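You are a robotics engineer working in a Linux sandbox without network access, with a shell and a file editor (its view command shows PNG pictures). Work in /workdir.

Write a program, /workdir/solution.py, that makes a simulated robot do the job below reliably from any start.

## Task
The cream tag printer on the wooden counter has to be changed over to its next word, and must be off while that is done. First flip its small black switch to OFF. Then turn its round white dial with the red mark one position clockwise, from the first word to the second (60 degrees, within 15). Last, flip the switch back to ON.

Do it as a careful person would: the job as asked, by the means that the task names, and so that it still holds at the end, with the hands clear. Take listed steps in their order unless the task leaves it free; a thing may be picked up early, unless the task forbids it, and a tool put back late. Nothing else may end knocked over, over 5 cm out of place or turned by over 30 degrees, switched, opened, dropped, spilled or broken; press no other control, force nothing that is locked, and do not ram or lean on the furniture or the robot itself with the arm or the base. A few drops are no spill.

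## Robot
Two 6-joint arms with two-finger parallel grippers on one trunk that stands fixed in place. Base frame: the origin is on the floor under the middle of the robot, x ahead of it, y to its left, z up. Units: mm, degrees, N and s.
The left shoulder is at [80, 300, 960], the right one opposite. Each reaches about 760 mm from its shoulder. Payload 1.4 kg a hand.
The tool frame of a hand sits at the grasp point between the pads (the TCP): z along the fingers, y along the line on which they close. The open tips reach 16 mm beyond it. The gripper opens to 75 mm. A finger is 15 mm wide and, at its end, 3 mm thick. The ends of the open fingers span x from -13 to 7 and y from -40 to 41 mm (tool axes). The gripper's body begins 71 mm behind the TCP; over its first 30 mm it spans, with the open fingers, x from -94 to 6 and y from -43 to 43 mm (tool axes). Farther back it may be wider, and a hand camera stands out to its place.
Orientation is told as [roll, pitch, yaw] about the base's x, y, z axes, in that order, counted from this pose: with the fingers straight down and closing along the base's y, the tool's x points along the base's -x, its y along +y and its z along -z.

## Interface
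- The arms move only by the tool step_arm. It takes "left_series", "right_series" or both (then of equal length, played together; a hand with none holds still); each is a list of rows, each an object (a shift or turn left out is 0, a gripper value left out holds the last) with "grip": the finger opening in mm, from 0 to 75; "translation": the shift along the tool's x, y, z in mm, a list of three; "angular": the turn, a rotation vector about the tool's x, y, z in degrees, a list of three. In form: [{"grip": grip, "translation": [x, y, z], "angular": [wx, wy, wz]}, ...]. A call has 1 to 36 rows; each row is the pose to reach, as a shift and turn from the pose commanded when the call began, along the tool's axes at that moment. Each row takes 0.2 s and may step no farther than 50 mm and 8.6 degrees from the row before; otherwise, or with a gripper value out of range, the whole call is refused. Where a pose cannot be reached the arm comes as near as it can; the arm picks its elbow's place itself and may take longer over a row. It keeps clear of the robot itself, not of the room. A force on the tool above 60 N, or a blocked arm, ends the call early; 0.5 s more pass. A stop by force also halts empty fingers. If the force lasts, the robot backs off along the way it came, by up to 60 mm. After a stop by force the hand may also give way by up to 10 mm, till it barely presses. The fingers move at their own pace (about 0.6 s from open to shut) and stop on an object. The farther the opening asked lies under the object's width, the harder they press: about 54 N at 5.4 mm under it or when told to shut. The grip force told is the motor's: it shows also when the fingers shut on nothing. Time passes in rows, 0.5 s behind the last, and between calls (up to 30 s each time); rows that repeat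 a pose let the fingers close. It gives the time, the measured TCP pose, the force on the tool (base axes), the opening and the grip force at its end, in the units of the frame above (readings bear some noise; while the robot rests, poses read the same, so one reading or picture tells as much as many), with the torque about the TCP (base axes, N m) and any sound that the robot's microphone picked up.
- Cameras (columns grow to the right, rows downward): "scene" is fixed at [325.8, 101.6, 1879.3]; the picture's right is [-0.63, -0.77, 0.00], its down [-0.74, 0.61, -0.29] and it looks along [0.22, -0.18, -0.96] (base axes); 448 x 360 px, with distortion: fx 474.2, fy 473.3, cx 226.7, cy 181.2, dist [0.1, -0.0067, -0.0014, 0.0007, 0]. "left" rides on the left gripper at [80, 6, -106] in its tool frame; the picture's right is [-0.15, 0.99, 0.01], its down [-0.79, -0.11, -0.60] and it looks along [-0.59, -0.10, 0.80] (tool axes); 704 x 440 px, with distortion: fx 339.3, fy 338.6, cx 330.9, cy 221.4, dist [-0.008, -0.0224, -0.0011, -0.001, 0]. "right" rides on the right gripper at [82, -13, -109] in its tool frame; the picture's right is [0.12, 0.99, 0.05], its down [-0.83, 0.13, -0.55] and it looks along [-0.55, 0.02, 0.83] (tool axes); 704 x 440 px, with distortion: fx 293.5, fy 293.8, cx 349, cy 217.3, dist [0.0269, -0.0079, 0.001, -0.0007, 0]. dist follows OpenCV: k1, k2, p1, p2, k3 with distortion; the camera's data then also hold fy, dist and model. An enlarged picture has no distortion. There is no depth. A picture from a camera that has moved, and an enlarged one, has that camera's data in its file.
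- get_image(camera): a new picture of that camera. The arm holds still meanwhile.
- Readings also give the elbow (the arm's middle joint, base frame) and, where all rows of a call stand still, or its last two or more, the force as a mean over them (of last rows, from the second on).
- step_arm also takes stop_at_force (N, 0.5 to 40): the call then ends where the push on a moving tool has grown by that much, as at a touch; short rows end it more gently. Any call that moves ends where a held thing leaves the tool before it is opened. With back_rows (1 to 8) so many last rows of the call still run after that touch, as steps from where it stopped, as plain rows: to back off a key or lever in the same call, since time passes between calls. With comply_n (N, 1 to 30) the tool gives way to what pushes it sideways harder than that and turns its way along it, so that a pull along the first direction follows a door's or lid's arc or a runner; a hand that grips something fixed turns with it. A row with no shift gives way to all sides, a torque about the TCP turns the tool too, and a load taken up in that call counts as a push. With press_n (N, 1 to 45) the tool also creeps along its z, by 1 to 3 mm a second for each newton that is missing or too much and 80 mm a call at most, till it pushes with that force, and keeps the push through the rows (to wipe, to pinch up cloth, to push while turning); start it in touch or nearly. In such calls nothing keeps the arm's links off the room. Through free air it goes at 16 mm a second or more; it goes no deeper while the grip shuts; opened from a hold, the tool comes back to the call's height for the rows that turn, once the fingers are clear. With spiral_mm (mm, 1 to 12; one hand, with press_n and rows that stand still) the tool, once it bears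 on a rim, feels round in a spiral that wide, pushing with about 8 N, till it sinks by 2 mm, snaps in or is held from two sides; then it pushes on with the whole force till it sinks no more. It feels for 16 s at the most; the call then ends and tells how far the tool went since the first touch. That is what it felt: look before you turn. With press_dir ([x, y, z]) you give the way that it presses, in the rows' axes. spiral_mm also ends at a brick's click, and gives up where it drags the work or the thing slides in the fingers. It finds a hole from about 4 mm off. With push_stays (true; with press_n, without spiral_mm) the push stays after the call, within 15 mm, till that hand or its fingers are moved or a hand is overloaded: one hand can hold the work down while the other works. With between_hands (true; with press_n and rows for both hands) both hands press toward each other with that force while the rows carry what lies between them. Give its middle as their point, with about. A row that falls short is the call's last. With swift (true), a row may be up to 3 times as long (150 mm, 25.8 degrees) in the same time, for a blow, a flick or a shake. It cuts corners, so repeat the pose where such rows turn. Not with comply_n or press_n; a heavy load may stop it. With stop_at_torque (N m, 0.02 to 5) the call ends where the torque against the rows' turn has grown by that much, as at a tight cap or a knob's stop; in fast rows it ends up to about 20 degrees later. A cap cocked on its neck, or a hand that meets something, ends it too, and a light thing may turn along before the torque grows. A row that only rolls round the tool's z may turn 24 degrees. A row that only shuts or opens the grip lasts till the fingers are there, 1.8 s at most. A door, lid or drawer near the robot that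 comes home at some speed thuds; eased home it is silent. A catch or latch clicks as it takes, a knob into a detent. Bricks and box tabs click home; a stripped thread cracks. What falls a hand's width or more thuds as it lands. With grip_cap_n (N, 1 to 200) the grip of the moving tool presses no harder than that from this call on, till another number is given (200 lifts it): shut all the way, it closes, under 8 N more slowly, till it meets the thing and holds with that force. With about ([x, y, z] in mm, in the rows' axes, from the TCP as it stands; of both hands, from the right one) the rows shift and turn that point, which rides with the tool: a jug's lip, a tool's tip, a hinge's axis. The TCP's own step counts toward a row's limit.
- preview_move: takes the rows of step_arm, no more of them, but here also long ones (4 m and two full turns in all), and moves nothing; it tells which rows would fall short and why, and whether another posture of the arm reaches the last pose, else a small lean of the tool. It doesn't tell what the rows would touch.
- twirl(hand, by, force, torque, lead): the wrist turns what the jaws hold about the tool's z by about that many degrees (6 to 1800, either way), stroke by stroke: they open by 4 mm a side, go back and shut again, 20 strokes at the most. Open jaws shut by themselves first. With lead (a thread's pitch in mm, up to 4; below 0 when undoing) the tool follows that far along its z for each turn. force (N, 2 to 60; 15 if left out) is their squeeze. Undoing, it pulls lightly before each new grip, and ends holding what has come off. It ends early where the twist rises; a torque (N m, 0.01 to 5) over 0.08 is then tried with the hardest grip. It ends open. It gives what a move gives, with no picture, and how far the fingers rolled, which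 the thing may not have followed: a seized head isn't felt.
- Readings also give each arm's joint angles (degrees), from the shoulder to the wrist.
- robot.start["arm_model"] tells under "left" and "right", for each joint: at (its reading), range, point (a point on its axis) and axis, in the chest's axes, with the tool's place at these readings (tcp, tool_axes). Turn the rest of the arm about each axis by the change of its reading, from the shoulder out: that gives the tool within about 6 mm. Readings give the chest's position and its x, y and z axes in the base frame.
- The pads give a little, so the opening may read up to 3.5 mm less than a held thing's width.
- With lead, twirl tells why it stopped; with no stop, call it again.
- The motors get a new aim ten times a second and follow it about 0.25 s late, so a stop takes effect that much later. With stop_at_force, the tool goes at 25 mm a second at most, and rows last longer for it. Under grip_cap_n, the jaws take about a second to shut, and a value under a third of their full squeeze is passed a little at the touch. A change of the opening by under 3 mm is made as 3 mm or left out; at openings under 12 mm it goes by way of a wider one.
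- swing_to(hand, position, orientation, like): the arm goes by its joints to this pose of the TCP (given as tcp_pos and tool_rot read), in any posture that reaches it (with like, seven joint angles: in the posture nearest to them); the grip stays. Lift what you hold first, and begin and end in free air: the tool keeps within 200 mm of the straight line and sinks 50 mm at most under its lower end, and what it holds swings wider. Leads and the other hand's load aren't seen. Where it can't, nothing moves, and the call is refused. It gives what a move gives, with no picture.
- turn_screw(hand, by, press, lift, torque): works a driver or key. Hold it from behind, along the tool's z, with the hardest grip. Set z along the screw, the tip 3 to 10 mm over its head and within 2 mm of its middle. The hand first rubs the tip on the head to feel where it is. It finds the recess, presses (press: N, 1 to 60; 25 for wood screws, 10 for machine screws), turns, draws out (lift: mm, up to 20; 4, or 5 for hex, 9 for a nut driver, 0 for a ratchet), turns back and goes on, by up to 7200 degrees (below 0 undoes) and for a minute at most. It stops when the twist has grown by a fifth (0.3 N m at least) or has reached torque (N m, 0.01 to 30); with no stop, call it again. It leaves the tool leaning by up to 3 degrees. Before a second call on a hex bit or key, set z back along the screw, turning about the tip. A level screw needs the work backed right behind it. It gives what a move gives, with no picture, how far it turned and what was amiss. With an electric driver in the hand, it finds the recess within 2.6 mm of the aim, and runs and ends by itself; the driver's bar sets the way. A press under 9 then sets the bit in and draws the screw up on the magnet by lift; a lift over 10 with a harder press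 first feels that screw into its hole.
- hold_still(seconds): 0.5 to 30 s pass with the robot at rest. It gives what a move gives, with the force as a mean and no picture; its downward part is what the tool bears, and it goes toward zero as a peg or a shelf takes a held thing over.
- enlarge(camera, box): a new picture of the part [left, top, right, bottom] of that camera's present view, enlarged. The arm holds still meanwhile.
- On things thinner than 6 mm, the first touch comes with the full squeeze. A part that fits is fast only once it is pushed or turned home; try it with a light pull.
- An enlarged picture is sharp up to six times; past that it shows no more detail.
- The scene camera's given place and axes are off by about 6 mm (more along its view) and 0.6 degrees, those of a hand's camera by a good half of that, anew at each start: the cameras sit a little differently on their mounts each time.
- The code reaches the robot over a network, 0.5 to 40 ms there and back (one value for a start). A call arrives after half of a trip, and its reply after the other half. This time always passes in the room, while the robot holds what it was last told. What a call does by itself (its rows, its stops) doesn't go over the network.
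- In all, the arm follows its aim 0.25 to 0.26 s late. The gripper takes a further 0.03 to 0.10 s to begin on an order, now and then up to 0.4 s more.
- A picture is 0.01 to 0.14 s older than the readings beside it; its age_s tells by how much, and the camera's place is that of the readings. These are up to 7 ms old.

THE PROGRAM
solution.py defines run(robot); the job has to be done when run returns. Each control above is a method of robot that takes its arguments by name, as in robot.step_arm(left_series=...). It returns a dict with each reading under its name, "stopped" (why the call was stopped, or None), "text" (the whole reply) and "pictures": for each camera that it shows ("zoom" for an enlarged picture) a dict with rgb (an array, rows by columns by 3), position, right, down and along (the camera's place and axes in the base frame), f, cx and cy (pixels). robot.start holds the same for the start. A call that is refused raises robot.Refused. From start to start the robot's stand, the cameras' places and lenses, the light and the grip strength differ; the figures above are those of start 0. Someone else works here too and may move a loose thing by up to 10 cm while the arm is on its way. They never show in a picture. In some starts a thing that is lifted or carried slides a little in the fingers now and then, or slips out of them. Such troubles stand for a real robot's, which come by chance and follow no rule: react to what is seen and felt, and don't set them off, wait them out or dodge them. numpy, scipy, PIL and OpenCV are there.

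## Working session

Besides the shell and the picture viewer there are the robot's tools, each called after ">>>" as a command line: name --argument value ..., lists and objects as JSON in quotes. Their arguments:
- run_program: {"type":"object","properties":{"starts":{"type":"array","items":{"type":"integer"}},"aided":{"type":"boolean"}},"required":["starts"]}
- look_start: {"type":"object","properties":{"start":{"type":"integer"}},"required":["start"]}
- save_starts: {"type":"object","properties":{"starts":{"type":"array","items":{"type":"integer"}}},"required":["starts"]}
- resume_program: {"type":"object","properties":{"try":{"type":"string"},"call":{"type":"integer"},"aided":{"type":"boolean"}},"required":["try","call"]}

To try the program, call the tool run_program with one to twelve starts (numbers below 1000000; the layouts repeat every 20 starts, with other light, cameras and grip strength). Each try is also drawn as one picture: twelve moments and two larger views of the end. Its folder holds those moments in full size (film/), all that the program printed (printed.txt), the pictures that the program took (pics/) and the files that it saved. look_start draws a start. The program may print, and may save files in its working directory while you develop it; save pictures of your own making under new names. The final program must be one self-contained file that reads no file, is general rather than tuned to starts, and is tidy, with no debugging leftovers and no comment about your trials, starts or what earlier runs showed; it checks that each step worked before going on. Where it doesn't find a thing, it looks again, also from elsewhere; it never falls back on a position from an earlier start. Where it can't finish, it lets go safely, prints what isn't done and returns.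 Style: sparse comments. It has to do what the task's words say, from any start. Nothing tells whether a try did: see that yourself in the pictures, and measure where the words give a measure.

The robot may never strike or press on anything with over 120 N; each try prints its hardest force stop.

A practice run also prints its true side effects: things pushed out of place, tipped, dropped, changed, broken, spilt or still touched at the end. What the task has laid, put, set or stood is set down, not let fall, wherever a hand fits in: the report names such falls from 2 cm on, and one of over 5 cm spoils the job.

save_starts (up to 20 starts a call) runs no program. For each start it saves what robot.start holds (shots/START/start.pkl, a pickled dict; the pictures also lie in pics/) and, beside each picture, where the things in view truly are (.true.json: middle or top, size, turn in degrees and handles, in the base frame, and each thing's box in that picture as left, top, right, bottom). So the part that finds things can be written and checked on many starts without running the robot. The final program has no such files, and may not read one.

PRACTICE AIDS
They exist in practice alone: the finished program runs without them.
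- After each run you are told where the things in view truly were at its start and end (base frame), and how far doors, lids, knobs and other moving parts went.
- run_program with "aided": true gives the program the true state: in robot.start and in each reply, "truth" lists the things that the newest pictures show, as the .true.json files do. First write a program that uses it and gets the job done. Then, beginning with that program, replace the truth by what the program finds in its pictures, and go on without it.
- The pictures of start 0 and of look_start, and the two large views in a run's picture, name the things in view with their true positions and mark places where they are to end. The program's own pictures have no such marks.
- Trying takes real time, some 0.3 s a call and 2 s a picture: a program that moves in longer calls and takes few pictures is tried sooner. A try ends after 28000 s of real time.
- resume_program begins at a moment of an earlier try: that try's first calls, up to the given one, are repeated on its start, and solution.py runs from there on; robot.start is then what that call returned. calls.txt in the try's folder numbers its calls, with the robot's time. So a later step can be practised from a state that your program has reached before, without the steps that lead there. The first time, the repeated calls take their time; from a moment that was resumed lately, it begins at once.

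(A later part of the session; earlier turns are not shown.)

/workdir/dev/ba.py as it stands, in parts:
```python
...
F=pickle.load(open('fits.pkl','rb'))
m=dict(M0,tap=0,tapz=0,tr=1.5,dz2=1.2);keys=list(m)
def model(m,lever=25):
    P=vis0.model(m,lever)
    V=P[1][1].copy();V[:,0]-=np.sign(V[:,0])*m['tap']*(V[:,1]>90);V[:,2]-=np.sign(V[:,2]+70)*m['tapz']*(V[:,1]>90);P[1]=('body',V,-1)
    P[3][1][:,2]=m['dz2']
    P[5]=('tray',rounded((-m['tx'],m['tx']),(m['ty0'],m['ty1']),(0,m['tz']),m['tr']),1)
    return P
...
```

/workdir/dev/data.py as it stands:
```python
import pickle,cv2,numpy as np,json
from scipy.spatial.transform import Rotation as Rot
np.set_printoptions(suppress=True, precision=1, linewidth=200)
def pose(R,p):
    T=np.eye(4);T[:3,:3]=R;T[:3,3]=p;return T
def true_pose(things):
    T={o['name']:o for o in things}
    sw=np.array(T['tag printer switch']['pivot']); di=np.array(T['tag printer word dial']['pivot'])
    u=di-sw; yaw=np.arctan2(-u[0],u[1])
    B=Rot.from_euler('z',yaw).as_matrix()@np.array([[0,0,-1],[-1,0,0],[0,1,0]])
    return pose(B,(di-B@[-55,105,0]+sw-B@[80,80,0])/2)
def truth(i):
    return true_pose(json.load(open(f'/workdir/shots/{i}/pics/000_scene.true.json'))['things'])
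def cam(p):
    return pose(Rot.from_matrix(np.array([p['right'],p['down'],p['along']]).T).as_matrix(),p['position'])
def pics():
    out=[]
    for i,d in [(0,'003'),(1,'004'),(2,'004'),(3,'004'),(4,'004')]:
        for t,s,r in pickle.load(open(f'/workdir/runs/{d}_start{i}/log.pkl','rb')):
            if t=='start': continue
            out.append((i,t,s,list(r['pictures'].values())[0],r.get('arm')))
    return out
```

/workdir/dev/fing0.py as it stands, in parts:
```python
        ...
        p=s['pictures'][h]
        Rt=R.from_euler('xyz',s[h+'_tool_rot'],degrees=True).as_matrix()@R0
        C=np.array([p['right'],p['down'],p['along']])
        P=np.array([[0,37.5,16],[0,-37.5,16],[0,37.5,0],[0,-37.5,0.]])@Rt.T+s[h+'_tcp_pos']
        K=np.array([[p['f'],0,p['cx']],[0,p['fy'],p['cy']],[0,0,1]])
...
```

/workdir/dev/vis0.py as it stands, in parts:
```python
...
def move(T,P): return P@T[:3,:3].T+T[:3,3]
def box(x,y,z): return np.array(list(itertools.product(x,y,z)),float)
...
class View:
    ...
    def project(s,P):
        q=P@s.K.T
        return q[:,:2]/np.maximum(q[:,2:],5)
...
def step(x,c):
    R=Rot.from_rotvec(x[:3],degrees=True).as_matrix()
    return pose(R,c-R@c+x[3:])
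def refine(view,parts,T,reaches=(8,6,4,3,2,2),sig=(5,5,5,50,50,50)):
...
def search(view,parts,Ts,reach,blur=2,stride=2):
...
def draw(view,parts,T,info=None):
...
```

View /workdir/dev/a.png

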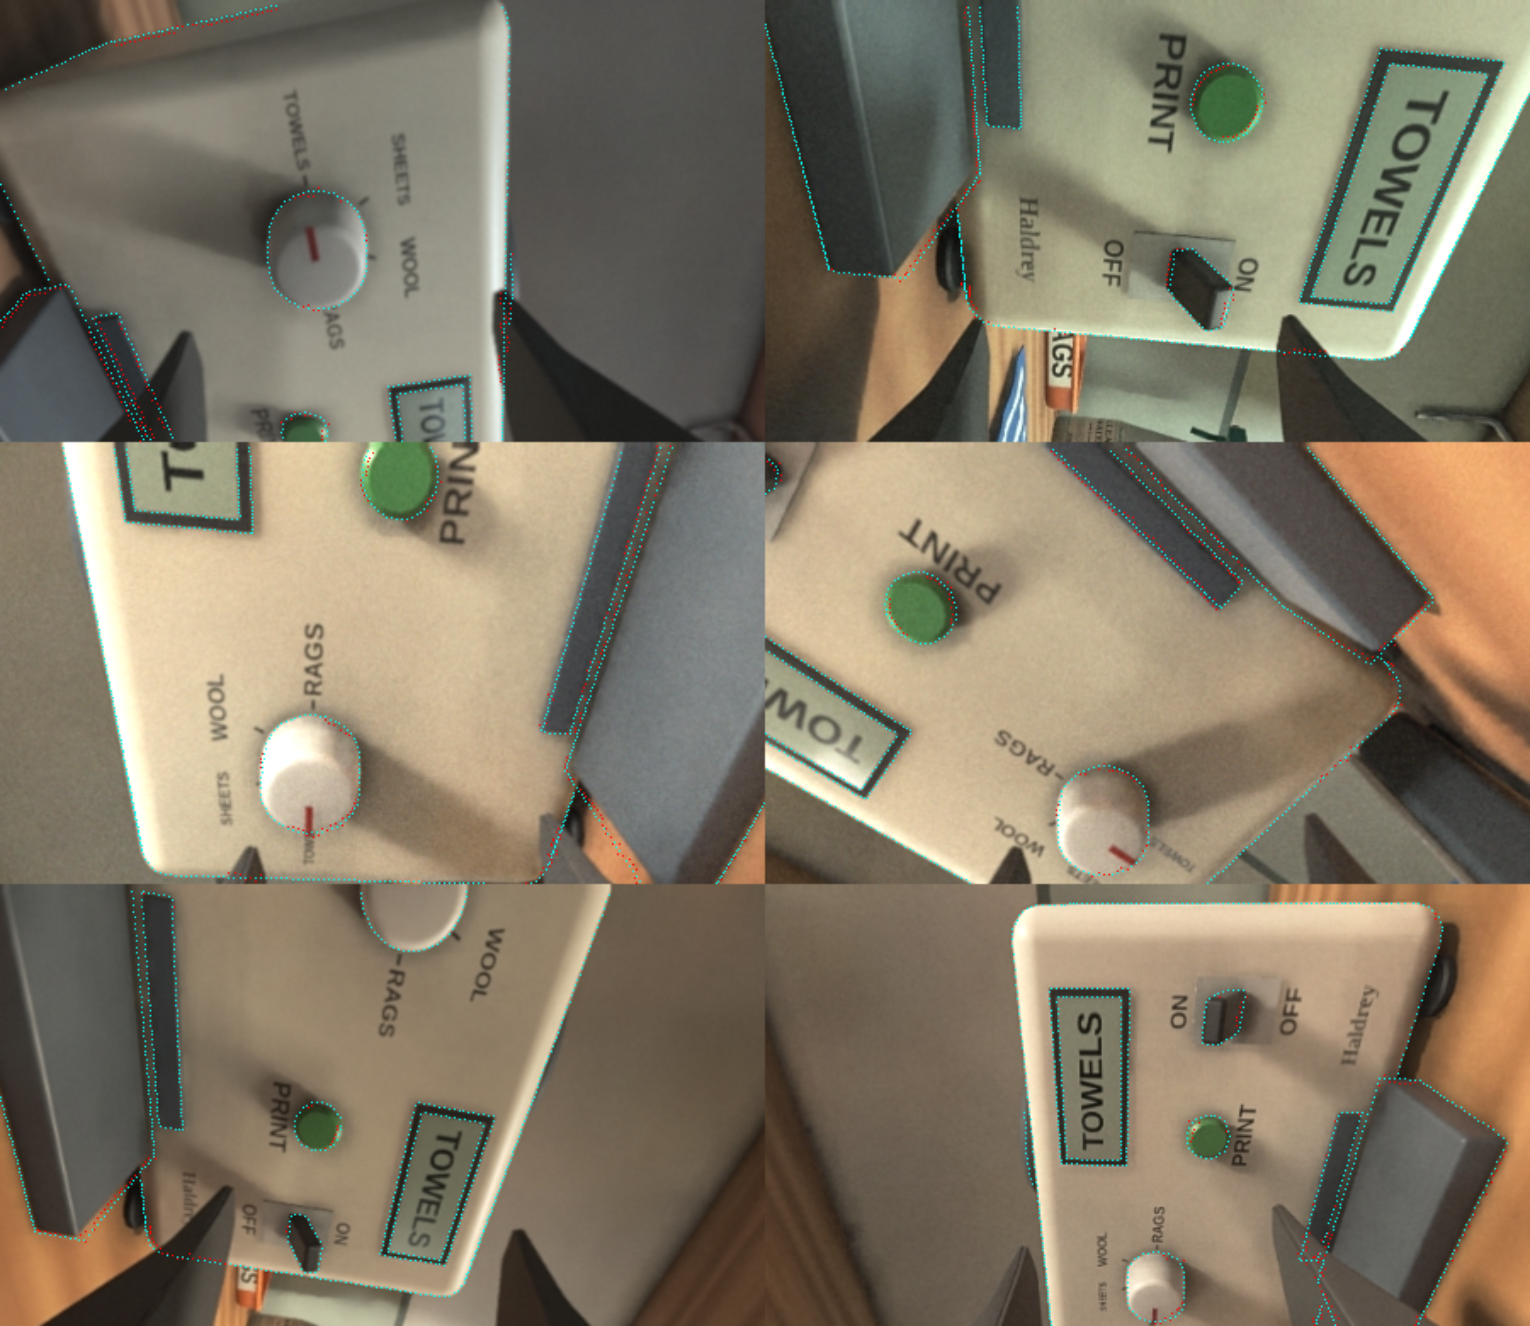

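```bash
cd /workdir/dev; sed -i "s/m=dict(M0,tap=0,tapz=0,tr=1.5,dz2=1.2)/m=dict(M0,tap=0,tapz=0,tr=1.5,dz2=1.2,by0=5.4,br=12,sy0=20,sy1=29,sz=2,sz0=0,ty0=0.5,ty1=16,tz0=0,px=0,py=0,dy1=154,vl=26,vx=0,vy=0,kx=0,ky=0)/; s/(0,m\['tz'\]),m\['tr'\]),1)/(m['tz0'],m['tz']),m['tr']),1);P[4][1][::2,2]=m['sz0'];P[6][1][:]+=[m['px'],m['py'],0];P[8][1][:]+=[m['vx'],m['vy'],0];P[7][1][:]+=[m['kx'],0,0]/" ba.py; python3 ba.py | sed -n 9,19p
cat > fba.py <<'E'
from vis0 import *
DOWN=np.diag([-1.,1,-1])
F=[]
for i in range(20):
    s=pickle.load(open(f'../shots/{i}/start.pkl','rb'))
    for h in('left','right'):
        v=View(s['pictures'][h]);tool=pose(Rot.from_euler('xyz',s[h+'_tool_rot'],degrees=True).as_matrix()@DOWN,s[h+'_tcp_pos'])
        F.append(((i,h),v,np.linalg.inv(v.pose)@tool))
m=dict(x0=-4,t0=2.5,x1=-20,t1=7,i0=0,i1=0,X1=7,X0=7);keys=list(m);m0=np.array([m[k] for k in keys],float)
def model(m):
    tip=np.vstack([box((m['x0'],m['X0']),(m['i0'],m['t0']),(16,)),box((m['x1'],m['X1']),(m['i1'],m['t1']),(-14,))])
    base=np.vstack([box((-18,8),(-1,8),(-8,)),box((-95,8),(-3,32),(-62,))])
    return [(n,(V+[0,37.5,0])*[1,s,1],g) for n,V,g in(('tip',tip,1),('base',base,None)) for s in(1,-1)]
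Ts=[search(v,model(m),[T],24,blur=1.5)[1] for _,v,T in F]
def fit(v,parts,T0,T,reach):
    c=np.array([0,0,10.]);T=pose(T0[:3,:3],move(T,c)-T0[:3,:3]@c)
    return refine(v,parts,T,reaches=(reach,reach),sig=(.4,.4,.4,10,10,10))
for reach in [8,6,5,4,3,3,3,2,2,2]:
    parts=model(m);V=np.vstack([p[1] for p in parts])
    dV=[(np.vstack([p[1] for p in model(dict(m,**{k:m[k]+.01}))])) for k in keys]
    H=np.eye(len(keys))*.1;g=(np.array([m[k] for k in keys])-m0)*.1;qs=[];infos=[]
    for k in('X0','X1','i0'): H[keys.index(k),keys.index(k)]=1e9
    for n,(key,v,T0) in enumerate(F):
        T,o=fit(v,parts,T0,Ts[n],reach);Ts[n]=T;qs.append(o['q']);infos.append(o)
        pt=lambda V:V[o['I']]*(1-o['S'][:,None])+V[o['J']]*o['S'][:,None]
        f=lambda T,V:((v.project(move(T,pt(V)))-o['tgt'])*o['N']).sum(1)
        r=f(T,V);w=o['w']/(1+(r/(reach/3))**2)**2
        A=np.array([(f(T,d)-r)/.01 for d in dV]).T;B=np.array([(f(T@step(d,np.zeros(3)),V)-r)/.01 for d in np.eye(6)[3:]*.01]).T
        BB=np.linalg.inv(B.T@(B*w[:,None]));AB=A.T@(B*w[:,None])
        H+=A.T@(A*w[:,None])-AB@BB@AB.T;g+=A.T@(w*r)-AB@BB@(B.T@(w*r))
    for k,x in zip(keys,-np.linalg.solve(H,g)): m[k]+=x
print({k:round(float(v),1) for k,v in m.items()},np.array(qs)*100)
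D=np.array([move(np.linalg.inv(f[2])@T,np.array([0,0,10.]))-[0,0,10] for f,T in zip(F,Ts)])
print(D.T,D[::2].mean(0),D[1::2].mean(0),D.std(0))
ims=[]
for (key,v,_),T,o in list(zip(F,Ts,infos))[:12]:
    c=v.project(move(T,np.array([[0,0,8.]])))[0].astype(int)
    ims.append(cv2.resize(draw(v,parts,T,o)[c[1]-45:c[1]+85,c[0]-140:c[0]+140],None,fx=2,fy=2))
cv2.imwrite('a.png',np.vstack([np.hstack(ims[r*3:r*3+3]) for r in range(3)]))
E
python3 fba.py
```

```text
8 0.817
{'bx': 115.6, 'by0': 4.6, 'by1': 170.3, 'bz': 0.7, 'br': 12.2, 'lz': -77.7, 'lr': 44.3, 'tx': 55.2, 'ty0': -0.6, 'ty1': 15.4, 'tz': 65.5, 'sx': 40.6, 'sy0': 18.7, 'sy1': 28.7, 'sz': 1.2, 'dx0': 11.9, 'dx1': 88.2, 'dy0': 122.1, 'dy1': 154.2, 'dz': 1.2, 'fr': 2.9, 'pr': 9.2, 'pz': 6.1, 'pr2': 8.2, 'kr': 16.2, 'kr2': 15.1, 'kz2': 20.9, 'kr3': 13.6, 'vw': 7.6, 'vt': 3.8, 'vl': 27.9, 'vz': -1.9, 'tap': 0.1, 'tapz': 0.2, 'tr': 1.4, 'dz2': 1.6, 'sz0': 1.2, 'tz0': -1.2, 'px': -0.3, 'py': -1.0, 'vx': 0.3, 'vy': -1.2, 'kx': -0.6, 'ky': 0.0}
lid 289 0.74 0.43
body 9420 0.87 0.14
frame 3938 0.98 0.1
glass 3493 0.96 0.1
slot 2861 0.69 0.59
tray 6037 0.63 0.44
button 1170 0.66 0.66
dial 1764 0.76 0.36
lever 1140 0.86 0.25
{'x0': -4.2, 't0': 2.8, 'x1': -28.0, 't1': 8.1, 'i0': -0.0, 'i1': -0.4, 'X1': 7.0, 'X0': 7.0} [100.  100.  100.  100.   98.6 100.  100.   98.7  98.8  98.8 100.  100.   98.4 100.  100.  100.   97.3 100.  100.  100.   98.5  98.7  91.3  94.4 100.   98.7  98.6  92.5 100.  100.  100.   97.3 100.
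  94.7 100.   98.6 100.  100.  100.  100. ]
[[ 1.8 -2.6 -1.2  0.4  0.1 -3.3 -1.  -1.4 -2.3  0.6 -5.4 -4.6  0.7  1.8 -0.9 -1.6 -1.1 -2.3  1.5 -1.1 -2.8  0.3 -1.4 -4.1  1.8 -6.4 -1.2 -1.7 -2.1 -3.  -0.2  2.2 -4.2 -6.1  3.1  1.8  1.8  1.1  2.7
  -0.4]
 [ 1.   0.2  1.8 -0.5  3.5  2.1  0.2  1.9 -1.5 -0.6 -4.5 -0.9 -2.7 -1.8  1.5 -2.3 -0.8 -1.5  0.1  0.7  5.3 -0.  -1.  -2.   0.7 -1.6 -0.8  0.3  2.2 -1.2 -0.9 -2.2  4.1  0.6 -5.2  0.   5.9  0.4  2.8
   0.5]
 [ 1.9  5.  -3.7 -0.3 -1.2  4.7  3.4 -4.1 -2.2 -4.2  4.9  1.7 -1.  -1.1  3.6 -0.  -4.4  4.  -7.   0.3  2.7 -4.7 -1.3  0.7 -6.7  3.4  2.9  7.2 -0.1 -1.2  4.9 -1.6  3.7  1.9  3.5 -4.5 -4.6  0.5 -3.2
   2.8]] [-0.5  0.6 -0.2] [-1.5 -0.4  0.5] [2.4 2.3 3.6]
```

View /workdir/dev/a.png

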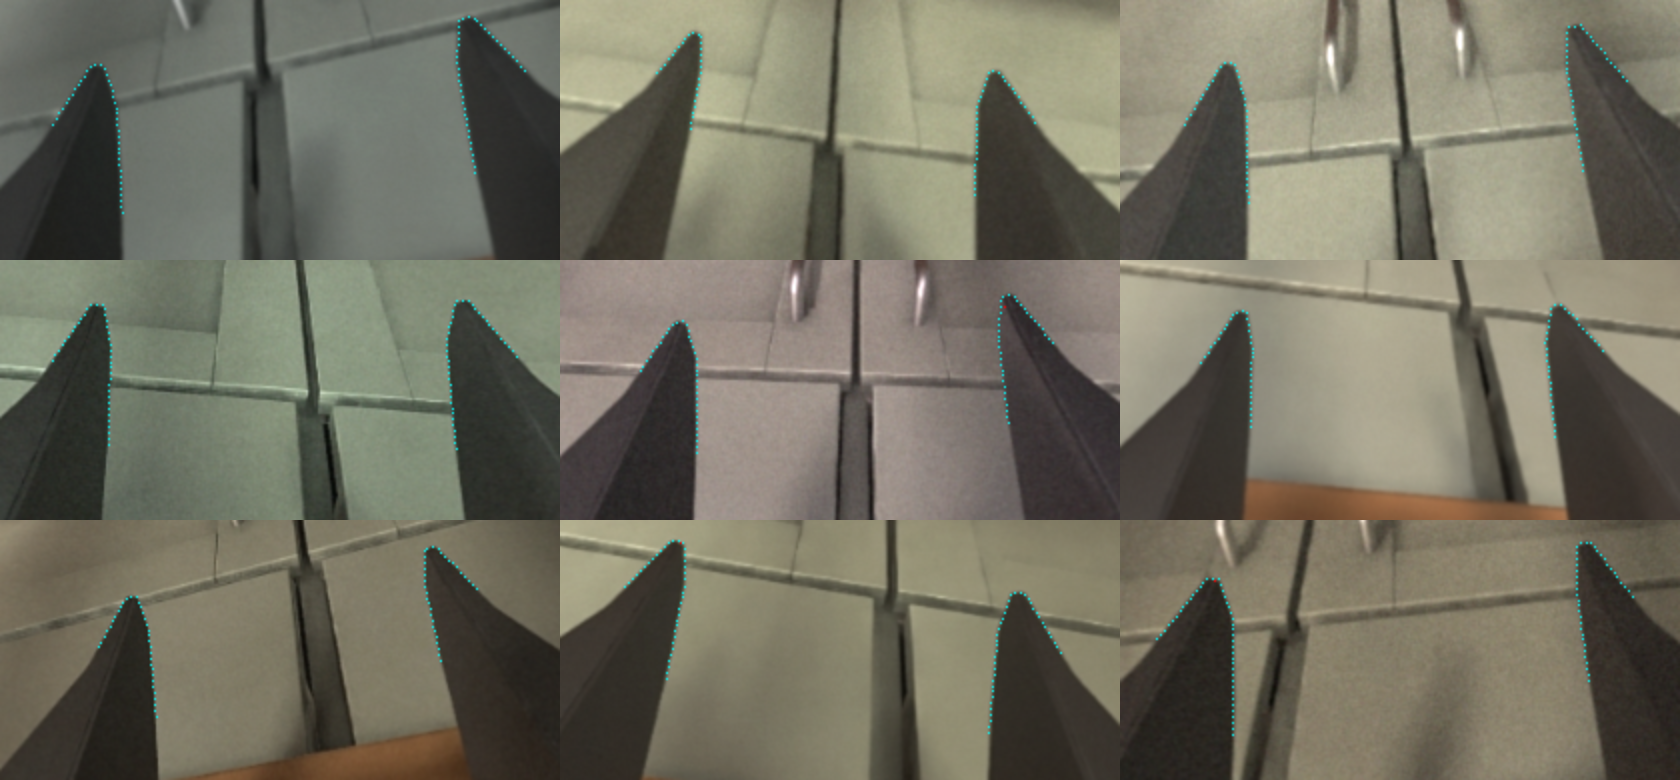

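```bash
cd /workdir; cat > dev/main.py <<'E'
"""Change the tag printer over: switch off, dial on to the second word, switch on.

The printer is found by fitting its outline to pictures. The arms' readings are too
rough for its controls, so each hand is steered by its own camera.

Printer frame (mm): origin on the counter under the middle of the panel, x to the
right as one faces the panel, y up, z out of the panel.
"""
import itertools

import cv2
import numpy as np
from numpy.lib.stride_tricks import sliding_window_view
from scipy.spatial.transform import Rotation

SWITCH = np.array([80.0, 80.0, 0.0])
DIAL = np.array([-55.0, 105.0, 0.0])
MIDDLE = np.array([0.0, 90.0, 0.0])
ON, OFF = 25, -25  # the lever's slope
SECOND_WORD = 60  # clockwise from the first word, which is left of the dial
DIAL_HEIGHT, DIAL_WIDTH = 24, 31

TIP = np.array([0.0, 0.0, 16.0])  # tool frame
PAD = np.array([-1.0, 0.0, 7.0])
WRIST = np.array([-44.0, 0.0, -200.0])
FINGERS_DOWN = np.diag([-1.0, 1.0, -1.0])
FINGERS_AT_PANEL = np.array([[0, -1, 0], [-1, 0, 0], [0, 0, -1.0]])
FACING_ROBOT = np.array([[0, 0, -1], [-1, 0, 0], [0, 1, 0.0]])

DARK, LIGHT, EITHER, COVER = 1, -1, 0, None  # a part against what surrounds it
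GOOD_FIT = 0.6


class Trouble(Exception):
    pass


# ---- geometry ----

def rot(axes, angles):
    return Rotation.from_euler(axes, angles, degrees=True).as_matrix()


def spin(vector):
    return Rotation.from_rotvec(vector, degrees=True).as_matrix()


def spin_of(turn):
    return Rotation.from_matrix(turn[:3, :3]).as_rotvec(degrees=True)


def pose(turn, place, point=(0, 0, 0)):
    """The pose with that orientation which puts its own `point` at `place`."""
    result = np.eye(4)
    result[:3, :3] = turn[:3, :3]
    result[:3, 3] = place - turn[:3, :3] @ point
    return result


def carry(by, points):
    return points @ by[:3, :3].T + by[:3, 3]


def upright(printer):
    yaw = np.degrees(np.arctan2(printer[0, 0], -printer[1, 0]))
    return pose(rot("z", yaw) @ FACING_ROBOT, carry(printer, MIDDLE), MIDDLE)


def box(x, y, z):
    return np.array(list(itertools.product(x, y, z)), float)


def rings(*height_radius):
    around = np.radians(np.arange(0, 360, 15))
    return np.array([[r * np.cos(a), r * np.sin(a), z] for z, r in height_radius for a in around])


def rounded_box(x, y, z, r):
    ball = rings(*[(r * np.sin(a), r * np.cos(a)) for a in np.radians(np.linspace(-90, 90, 9))])
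    return (box(*[(low + r, high - r) for low, high in (x, y, z)])[:, None] + ball).reshape(-1, 3)


# ---- shapes: lists of convex parts, from front to back ----

def lever(slope):
    return box((-7.5, 7.5), (-3.5, 3.5), (1, 25.5)) @ rot("x", -slope).T + SWITCH


def fingers(opening):
    root = np.vstack([box((-19, 7), (-1, 8), [-8]), box((-95, 7), (-3, 32), [-62])])
    end = np.vstack([box((-5, 6.3), (0, 2.8), [16]), box((-28.7, 6.3), (-0.4, 8.1), [-14])])
    return [((part + [0, opening / 2, 0]) * [1, side, 1], shade)
            for part, shade in ((root, COVER), (end, DARK)) for side in (1, -1)]


LEVER_SWEEP = np.vstack([lever(slope) for slope in (OFF - 10, 0, ON + 10)])
PRINTER = [
    (LEVER_SWEEP, COVER),
    (rings((0, 16), (21.5, 15), (DIAL_HEIGHT, 13)) + DIAL, EITHER),
    (rings((0, 9.2), (5, 9.2), (6, 8.3)) + [28, 85, 0], DARK),  # print button
    (box((-54.7, 54.7), (0.5, 16.3), (0, 64.7)), DARK),  # tray
    (box((-40.2, 40.2), (19.5, 29), (0, 1)), DARK),  # slot
    (box((15, 85), (125.1, 151.2), [1.5]), LIGHT),  # display
    (box((12, 88), (122.2, 154.1), (0, 1)), DARK),  # its frame
    (rounded_box((-115, 115), (5.5, 170), (-140, 0), 12), LIGHT),  # housing
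]
LID = (rings((170, 45), (179, 45), (182, 42))[:, [0, 2, 1]] + [0, 0, -78], DARK)


# ---- seeing ----

class View:
    """One undistorted picture. Poses of shapes are in the camera's frame."""

    def __init__(self, picture):
        self.lens = np.array([[picture["f"], 0, picture["cx"]],
                              [0, picture.get("fy", picture["f"]), picture["cy"]], [0, 0, 1]])
        self.size = picture["rgb"].shape[1::-1]
        maps = cv2.initUndistortRectifyMap(self.lens, np.array(picture.get("dist", [0] * 5), float),
                                           None, self.lens, self.size, cv2.CV_32FC1)
        self.rgb = self.sample(picture["rgb"].astype(np.float32), np.dstack(maps))
        self.grey = cv2.GaussianBlur(self.rgb.mean(axis=2), (0, 0), 0.8)
        axes = np.array([picture["right"], picture["down"], picture["along"]]).T
        self.camera = pose(spin(spin_of(axes)), picture["position"])
        self.hidden = np.zeros(self.grey.shape, np.uint8)

    @staticmethod
    def sample(image, pixels):
        return cv2.remap(image, pixels.astype(np.float32), None, cv2.INTER_LINEAR,
                         borderMode=cv2.BORDER_REPLICATE)

    def project(self, at, points):
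        rays = carry(at, points) @ self.lens.T
        return rays[..., :2] / np.maximum(rays[..., 2:], 20)

    def ray(self, pixel):
        ray = np.linalg.solve(self.lens, [*pixel, 1])
        return ray / np.linalg.norm(ray)

    def silhouette(self, at, part):
        hull = cv2.convexHull(np.round(self.project(at, part)).astype(np.int32))
        return cv2.fillConvexPoly(np.zeros_like(self.hidden), hull, 1)

    def hide(self, shape, at):
        for part, _ in shape:
            self.hidden |= cv2.dilate(self.silhouette(at, part), np.ones((5, 5), np.uint8))

    def outline(self, shape, at, gap):
        """Visible outline points, their outward normals in the picture and their shades."""
        covered = self.hidden.copy()
        found = []
        for part, shade in shape:
            pixels = self.project(at, part)
            first = cv2.convexHull(pixels.astype(np.float32), returnPoints=False)[:, 0]
            if shade is not COVER:
                second = np.roll(first, -1)
                sides = pixels[second] - pixels[first]
                lengths = np.linalg.norm(sides, axis=1) + 1e-9
                ends = np.cumsum(lengths)
                along = np.arange(gap / 2, ends[-1], gap)
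                side = np.searchsorted(ends, along)
                rest = ((ends[side] - along) / lengths[side])[:, None]
                points = part[first[side]] * rest + part[second[side]] * (1 - rest)
                normals = sides[side, ::-1] * [1, -1] / lengths[side, None]
                spots = np.round(self.project(at, points)).astype(int)
                seen = ((spots >= 3) & (spots < np.array(self.size) - 3)).all(axis=1)
                seen[seen] = covered[spots[seen, 1], spots[seen, 0]] == 0
                found.append((points[seen], normals[seen], np.full(seen.sum(), shade)))
            cv2.fillConvexPoly(covered, np.round(pixels[first]).astype(np.int32), 1)
        return [np.concatenate(column) for column in zip(*found)]

    def edges(self, pixels, normals, shades, reach):
        """How far along each normal the picture has an edge, and how clear it is (0 to 1)."""
        steps = np.arange(-reach - 2, reach + 3)
        lines = self.sample(self.grey, pixels[:, None] + steps[:, None] * normals[:, None])
        rise = (lines[:, 2:] - lines[:, :-2]) / (lines.mean(axis=1, keepdims=True) + 10)
        rise = np.where(shades[:, None] == EITHER, abs(rise), rise * shades[:, None])
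        inner = rise[:, 1:-1]
        peaks = inner * ((inner >= rise[:, :-2]) & (inner > rise[:, 2:]))
        peaks *= np.exp(-0.5 * (steps[2:-2] / reach) ** 2)
        row, best = np.arange(len(pixels)), peaks.argmax(axis=1)
        before, top, after = (rise[row, best + k] for k in range(3))
        fine = (before - after) / np.minimum(2 * (before - 2 * top + after), -1e-6)
        return best - reach + np.clip(fine, -0.5, 0.5), np.clip(peaks[row, best] / 0.15, 0, 1)

    def search(self, shape, guesses, reach):
        """Slide each guess over the picture to where it matches; best matches first."""
        down, right = np.gradient(np.log(cv2.GaussianBlur(self.grey, (0, 0), 2) + 10))
        scale = np.hypot(right, down) + 0.02
        windows = [sliding_window_view(np.pad(slope / scale, reach), (2 * reach + 1,) * 2)
                   [:, :, ::2, ::2] for slope in (right, down)]
        matches = []
        for at in guesses:
            points, normals, shades = self.outline(shape, at, 8)
            if len(points) < 15:
                continue
            x, y = np.round(self.project(at, points)).astype(int).T
            wanted = (normals.T * shades).astype(np.float32)
            score = sum(np.einsum("i,ijk->jk", w, window[y, x]) for w, window in zip(wanted, windows))
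            shift = 2 * np.array(np.unravel_index(score.argmax(), score.shape)[::-1]) - reach
            middle = points.mean(axis=0)
            ray = self.ray(self.project(at, middle) + shift)
            matches.append((score.max() / (len(points) + 60),
                            pose(at, ray / ray[2] * carry(at, middle)[2], middle)))
        return [at for _, at in sorted(matches, key=lambda match: -match[0])]

    def refine(self, shape, guess, turn_slack, reaches=(12, 10, 8, 6, 4, 3, 2, 2)):
        """Pull the outline on to the edges. Gives the share of it that fits, and the pose."""
        middle = np.mean([part.mean(axis=0) for part, shade in shape if shade is not COVER], axis=0)
        stiffness = 1 / np.repeat([turn_slack, 50.0], 3) ** 2
        change = np.zeros(6)

        def changed(by):
            return guess @ pose(spin(by[:3]), middle + by[3:], middle)

        def misses(by):
            return ((self.project(changed(by), points) - pixels) * normals).sum(axis=1) - offsets

        for reach in reaches:
            points, normals, shades = self.outline(shape, changed(change), 3)
            if len(points) < 40:
                return 0.0, guess
            pixels = self.project(changed(change), points)
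            offsets, clear = self.edges(pixels, normals, shades, reach)
            for spread in (reach, reach / 2, reach / 3):
                miss = misses(change)
                slopes = np.array([misses(change + d) - miss for d in np.eye(6) * 0.01]) / 0.01
                weighted = slopes * 0.2 * clear / (1 + (miss / spread) ** 2) ** 2
                change = change - np.linalg.solve(weighted @ slopes.T + np.diag(stiffness),
                                                  weighted @ miss + stiffness * change)
        return np.mean((abs(misses(change)) < 1) & (clear > 0.3)), changed(change)

    def printer_near(self, guess):
        """The printer's pose from a rough one, or None."""
        middle = carry(guess, MIDDLE)
        sight = middle / np.linalg.norm(middle)
        fits = [self.refine(PRINTER, guess, 5)]
        for reach in (20, 70, 170):
            if max(share for share, _ in fits) > GOOD_FIT + 0.12:
                break
            guesses = [pose(spin(sight * roll) @ guess[:3, :3], middle * far, MIDDLE)
                       for roll in (-6, -3, 0, 3, 6)
                       for far in np.exp(np.linspace(-1, 1, 3 + reach // 20 * 2) * reach / 400)]
            fits += [self.refine(PRINTER, at, 5) for at in self.search(PRINTER, guesses, reach)[:5]]
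        share, at = max(fits, key=lambda fit: fit[0])
        share, at = self.refine(PRINTER, at, 5, (6, 4, 3, 2, 2))
        return at if share > GOOD_FIT else None

    def printer_anywhere(self, turn_slack):
        """The printer's pose in the base frame, wherever it stands at working height, or None."""
        shape = [LID] + PRINTER
        eye, from_base = self.camera[:3, 3], np.linalg.inv(self.camera)
        guesses = []
        for pixel in itertools.product(*[range(40, length, 80) for length in self.size]):
            ray = self.camera[:3, :3] @ self.ray(pixel)
            for far in np.geomspace(300, 1700, 25):
                place = eye + far * ray
                if 400 < place[0] < 1000 and abs(place[1]) < 500 and 850 < place[2] < 1100:
                    guesses += [from_base @ pose(rot("z", yaw) @ FACING_ROBOT, place, MIDDLE)
                                for yaw in range(-32, 33, 8)]
        fits = [self.refine(shape, at, turn_slack, (6, 5, 4, 3, 2, 2))
                for at in self.search(shape, guesses, 44)[:12]]
        share, at = max(fits, key=lambda fit: fit[0], default=(0, None))
        self.share = share
        return upright(self.camera @ at) if share > GOOD_FIT else None

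    def lever_slope(self, printer):
        area = (self.silhouette(printer, LEVER_SWEEP) > 0) & (self.hidden == 0)
        if area.sum() < 100:
            return None
        darkness = -np.log(self.grey[area] + 10)
        matches = []
        for slope in range(OFF - 5, ON + 6, 5):
            inside = self.silhouette(printer, lever(slope))[area]
            if 0 < inside.mean() < 1:
                matches.append((np.corrcoef(inside, darkness)[0, 1], slope))
        match, slope = max(matches, default=(0, None))
        self.match = match
        return slope if match > 0.5 else None

    def dial_angle(self, printer):
        left, up = np.meshgrid(*[np.arange(-16, 16, 0.2)] * 2)
        top = np.dstack([-left, up, np.full_like(up, DIAL_HEIGHT)]) + DIAL
        colour = np.log(self.sample(self.rgb, self.project(printer, top)) + 15)
        red = cv2.GaussianBlur(colour[..., 0] - colour[..., 1], (0, 0), 2)
        red = (red - np.median(red)) * (np.hypot(left, up) < 16)
        if red.max() < 0.2:
            return None
        _, patches = cv2.connectedComponents((red > red.max() / 2).astype(np.uint8))
        mark = np.dstack([left, up])[patches == patches.flat[red.argmax()]]
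        if len(mark) < 200:
            return None
        outward = mark.mean(axis=0) / np.linalg.norm(mark.mean(axis=0))
        lengthwise = np.linalg.eigh(np.cov(mark.T))[1][:, 1]
        self.dbg = (red.max(), len(mark), np.degrees(np.arctan2(*outward[::-1])), np.degrees(np.arctan2(*(lengthwise * (lengthwise @ outward))[::-1])))
        pointing = outward + 2 * lengthwise * (lengthwise @ outward)
        return np.degrees(np.arctan2(pointing[1], pointing[0]))
E
cd dev; cat > t_scene.py <<'E'
import data,pickle,time,sys,numpy as np
from main import *
for i in map(int,sys.argv[1:]):
    s=pickle.load(open(f'../shots/{i}/start.pkl','rb'));t0=time.time()
    v=View(s['pictures']['scene']);P=v.printer_anywhere(3);T=data.truth(i)
    print(i,round(v.share,2),None if P is None else (carry(P,MIDDLE)-carry(T,MIDDLE),spin_of(P@np.linalg.inv(T))[2].round(1)),round(time.time()-t0,1))
E
cat > t_hand.py <<'E'
import data,pickle,time,sys,numpy as np
from main import *
F=pickle.load(open('fits.pkl','rb'));m,Ts=pickle.load(open('ba.pkl','rb'))
P={(i,t,s):p for i,t,s,p,a in data.pics()}
rng=np.random.default_rng(0)
for (key,_,_),T in zip(F,Ts):
    if key[2]=='scene' or key[1]=='zoom': continue
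    v=View(P[key]);sh,T=v.refine(PRINTER,T,5,(3,2,2));v.match=0;v.dbg=[]
    res=[];t0=time.time()
    for k in range(6):
        G=pose(spin(rng.normal(0,3,3)),rng.normal(0,12,3))@T
        at=v.printer_near(G)
        res.append(None if at is None else float(np.linalg.norm(carry(at,MIDDLE)-carry(T,MIDDLE)).round(1)))
    print(key,round(sh,2),res,round((time.time()-t0)/6,1),v.lever_slope(T),round(v.match,2),v.dial_angle(T) is not None,np.array(v.dbg))
E
export OMP_NUM_THREADS=1 OPENBLAS_NUM_THREADS=1; python3 t_scene.py $(seq 0 19) > s.txt & python3 t_hand.py; wait; cat s.txt
```

```text
(0, 'far', 'right') 0.92 [0.0, 0.0, 0.0, 0.0, 0.0, 0.0] 0.3 20 0.78 False []
(0, 'far0', 'right') 0.72 [0.0, 0.0, 0.0, 0.0, 0.0, 0.0] 0.2 15 0.85 True [  0.3 630.   -0.7   2.1]
(0, 'far-', 'right') 0.75 [0.0, 0.0, 0.0, 0.0, 0.0, 0.0] 0.2 25 0.8 True [  0.2 800.   -0.6   1. ]
(0, 'near-', 'right') 0.71 [0.0, 0.0, 0.0, 0.0, 0.0, 0.0] 2.2 25 0.79 True [  0.3 657.    0.2  -0.2]
(0, 'near', 'right') 0.86 [0.0, 0.0, 0.0, 0.0, 0.0, 0.0] 0.3 20 0.75 False []
(0, 'far', 'left') 0.79 [0.0, 0.0, 0.0, 0.0, 0.0, 0.0] 0.2 None 0 True [  0.4 556.   -2.2   0.5]
(0, 'far0', 'left') 0.84 [0.0, 0.0, 0.0, 0.0, 0.0, 0.0] 0.2 25 0.8 True [  0.4 532.   -0.2  -0.6]
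(0, 'far-', 'left') 0.73 [0.0, 0.0, 0.0, 0.0, 0.0, 0.0] 0.2 25 0.79 True [  0.4 601.   -2.5  -0.5]
(0, 'near-', 'left') 0.57 [None, None, None, None, None, None] 2.3 25 0.81 True [  0.5 535.   -1.2  -0.3]
(0, 'near', 'left') 0.79 [0.0, 0.0, 0.0, 0.0, 0.0, 0.0] 0.2 None 0 True [  0.5 511.    1.3  -0.2]
(1, 'survey', 'right') 0.87 [0.0, 0.0, 0.0, 0.0, 0.0, 0.0] 0.2 25 0.83 False []
(1, 'mid', 'right') 0.73 [0.0, 0.0, 0.0, 0.0, 0.0, 0.0] 0.4 25 0.86 False []
(1, 'near', 'right') 0.84 [0.0, 0.0, 0.0, 0.0, 0.0, 0.0] 0.4 20 0.77 False []
(1, 'survey', 'left') 0.81 [0.0, 0.0, 0.0, 0.0, 0.0, 0.0] 0.2 25 0.83 True [  0.4 608.   -0.5  -0.7]
(1, 'mid', 'left') 0.8 [0.0, 0.0, 0.0, 0.0, 0.0, 0.0] 0.3 25 0.8 True [  0.5 530.   -0.1  -0.5]
(1, 'near', 'left') 0.78 [0.0, 0.0, 0.0, 0.0, 0.0, 0.0] 0.3 None 0 True [  0.6 491.    0.8  -0.4]
(1, 'rolled', 'left') 0.79 [0.1, 0.1, 0.1, 0.1, 0.1, 0.1] 0.3 10 0.76 True [  0.6 548.    0.7  -0.5]
(2, 'survey', 'right') 0.82 [0.0, 0.0, 0.0, 0.0, 0.0, 0.0] 0.3 25 0.81 True [  0.5 676.    0.4   0.4]
(2, 'mid', 'right') 0.86 [0.0, 0.0, 0.0, 0.0, 0.0, 0.0] 0.1 25 0.81 True [  0.6 682.    0.2  -0.5]
(2, 'near', 'right') 0.87 [0.0, 0.0, 0.0, 0.0, 0.0, 0.0] 0.2 25 0.78 False []
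(2, 'survey', 'left') 0.84 [0.0, 0.0, 0.0, 0.0, 0.0, 0.0] 0.2 25 0.8 True [  0.5 546.   -0.1   0.5]
(2, 'mid', 'left') 0.76 [0.0, 0.0, 0.0, 0.0, 0.0, 0.0] 0.2 25 0.78 True [  0.5 532.    0.3  -0.6]
(2, 'near', 'left') 0.79 [0.0, 0.0, 0.0, 0.0, 0.0, 0.0] 0.2 None 0 True [  0.7 504.    1.1   1.1]
(2, 'rolled', 'left') 0.83 [0.0, 0.0, 0.0, 0.0, 0.0, 0.0] 0.2 None 0 True [  0.7 514.    1.4  -0.3]
(3, 'survey', 'right') 0.89 [0.0, 0.0, 0.0, 0.0, 0.0, 0.0] 0.2 25 0.8 True [  0.5 703.   -4.4 -10.2]
(3, 'mid', 'right') 0.91 [0.0, 0.0, 0.0, 0.0, 0.0, 0.0] 0.3 25 0.82 False []
(3, 'near', 'right') 0.87 [0.0, 0.0, 0.0, 0.0, 0.0, 0.0] 0.3 20 0.76 False []
(3, 'survey', 'left') 0.83 [0.0, 0.0, 0.0, 0.0, 0.0, 0.0] 0.2 25 0.77 True [  0.4 544.   -0.5  -0.1]
(3, 'mid', 'left') 0.83 [0.0, 0.0, 0.0, 0.0, 0.0, 0.0] 0.2 25 0.72 True [  0.4 576.    0.6   0. ]
(3, 'near', 'left') 0.83 [0.0, 0.0, 0.0, 0.0, 0.0, 0.0] 0.4 None 0 True [  0.5 545.    1.2   0.4]
(3, 'rolled', 'left') 0.81 [0.2, 0.2, 0.2, 0.2, 0.2, 0.2] 0.3 25 0.53 True [  0.5 556.    1.7  -0.5]
(4, 'survey', 'right') 0.86 [0.0, 0.0, 0.0, 0.0, 0.0, 0.0] 0.2 25 0.81 False []
(4, 'mid', 'right') 0.8 [0.0, 0.0, 0.0, 0.0, 0.0, 0.0] 0.3 25 0.82 False []
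(4, 'near', 'right') 0.84 [0.0, 0.0, 0.0, 0.0, 0.0, 0.0] 0.7 20 0.73 False []
(4, 'survey', 'left') 0.81 [0.0, 0.0, 0.0, 0.0, 0.0, 0.0] 0.2 25 0.75 True [  0.4 591.   -0.2  -0.1]
(4, 'mid', 'left') 0.81 [0.0, 0.0, 0.0, 0.0, 0.0, 0.0] 0.2 25 0.73 True [  0.4 614.    0.1   0.6]
(4, 'near', 'left') 0.82 [0.0, 0.0, 0.0, 0.0, 0.0, 0.0] 0.3 None 0 True [  0.6 521.    1.4  -0.3]
(4, 'rolled', 'left') 0.84 [7.0, 0.1, 0.2, 0.2, 0.2, 1.9] 0.7 None 0 True [  0.6 549.    1.9  -0.6]
0 0.65 (array([ 6.5, -1.7,  7.9]), np.float64(0.9)) 0.9
1 0.72 (array([ -6.5, -11.8,  -7. ]), np.float64(-0.5)) 0.9
2 0.71 (array([  1. , -16.1,  -3.3]), np.float64(-0.3)) 1.0
3 0.7 (array([  0.8,   2.7, -17.8]), np.float64(-0.3)) 0.5
4 0.65 (array([ 3.5,  0.9, -2.8]), np.float64(-0.7)) 0.8
5 0.73 (array([10.2,  3. , -7.4]), np.float64(0.2)) 1.1
6 0.66 (array([6.6, 2.7, 7.7]), np.float64(0.0)) 0.7
7 0.67 (array([ -6.3,   5.3, -24.6]), np.float64(0.3)) 0.8
8 0.7 (array([-2.2,  2.2,  5.4]), np.float64(-0.5)) 0.9
9 0.71 (array([  5.8,   1.3, -11.1]), np.float64(-0.1)) 0.9
10 0.74 (array([21.8, -2.9,  5.7]), np.float64(0.0)) 0.8
11 0.75 (array([-2.4,  5. , -3.9]), np.float64(0.2)) 0.9
12 0.72 (array([11.2,  0.5,  5.9]), np.float64(-0.5)) 1.0
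13 0.67 (array([16.2,  1.6, -5.8]), np.float64(-0.4)) 0.8
14 0.7 (array([11.3, -5.2,  4.4]), np.float64(-1.1)) 0.8
15 0.68 (array([-1.2, -3. ,  7.4]), np.float64(-0.0)) 1.0
16 0.7 (array([-1.3, -9.8,  0.2]), np.float64(-1.3)) 0.9
17 0.72 (array([0.6, 9.8, 5.7]), np.float64(-0.0)) 1.0
18 0.7 (array([ -1. , -11.1, -17.5]), np.float64(-0.9)) 1.1
19 0.71 (array([ -0.1, -14.8,   1.6]), np.float64(-0.3)) 0.9
```

```bash
cd /workdir/dev; export OMP_NUM_THREADS=1 OPENBLAS_NUM_THREADS=1; cat > t2.py <<'E'
import data,pickle,time,sys,numpy as np
from main import *
import main
ims=[]
for i in range(20):
    s=pickle.load(open(f'../shots/{i}/start.pkl','rb'))
    v=View(s['pictures']['scene']);P=v.printer_anywhere(3);shape=[LID]+PRINTER
    sh,at=v.refine(shape,np.linalg.inv(v.camera)@P,3,(3,2,2))
    pts,n,g=v.outline(shape,at,2);px=v.project(at,pts);off,cl=v.edges(px,n,g,2)
    c=v.project(at,np.array([0,90,-40])).astype(int)
    im=cv2.resize(np.pad(v.rgb[:,:,::-1],((100,100),(100,100),(0,0)))[c[1]+10:c[1]+190,c[0]+10:c[0]+190].astype('u1'),None,fx=2.5,fy=2.5)
    for q,o,k in zip(px,off,cl): cv2.circle(im,tuple(((q-c+90.5)*2.5).astype(int)),1,(255,255,0) if abs(o)<1 and k>.3 else (0,0,255),-1)
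    ims.append(im)
    # printer painted out
    p=dict(s['pictures']['scene']);m=sum(v.silhouette(at,a) for a,_ in shape);m=cv2.dilate((m>0).astype('u1'),np.ones((15,15),'u1'))
    p['rgb']=cv2.inpaint(np.ascontiguousarray(p['rgb']),m,3,cv2.INPAINT_TELEA);w=View(p);w.printer_anywhere(3)
    print(i,round(sh,2),round(w.share,2),end=' | ')
cv2.imwrite('a.png',np.vstack([np.hstack(ims[r*4:r*4+4]) for r in range(2)]))
E
python3 t2.py
```

```text
0 0.63 0.32 | 1 0.72 0.4 | 2 0.7 0.36 | 3 0.67 0.37 | 4 0.64 0.33 | 5 0.73 0.36 | 6 0.66 0.34 | 7 0.65 0.33 | 8 0.7 0.33 | 9 0.69 0.33 | 10 0.73 0.34 | 11 0.75 0.39 | 12 0.7 0.28 | 13 0.67 0.36 | 14 0.69 0.3 | 15 0.66 0.35 | 16 0.66 0.31 | 17 0.71 0.47 | 18 0.7 0.37 | 19 0.7 0.29 | 
```

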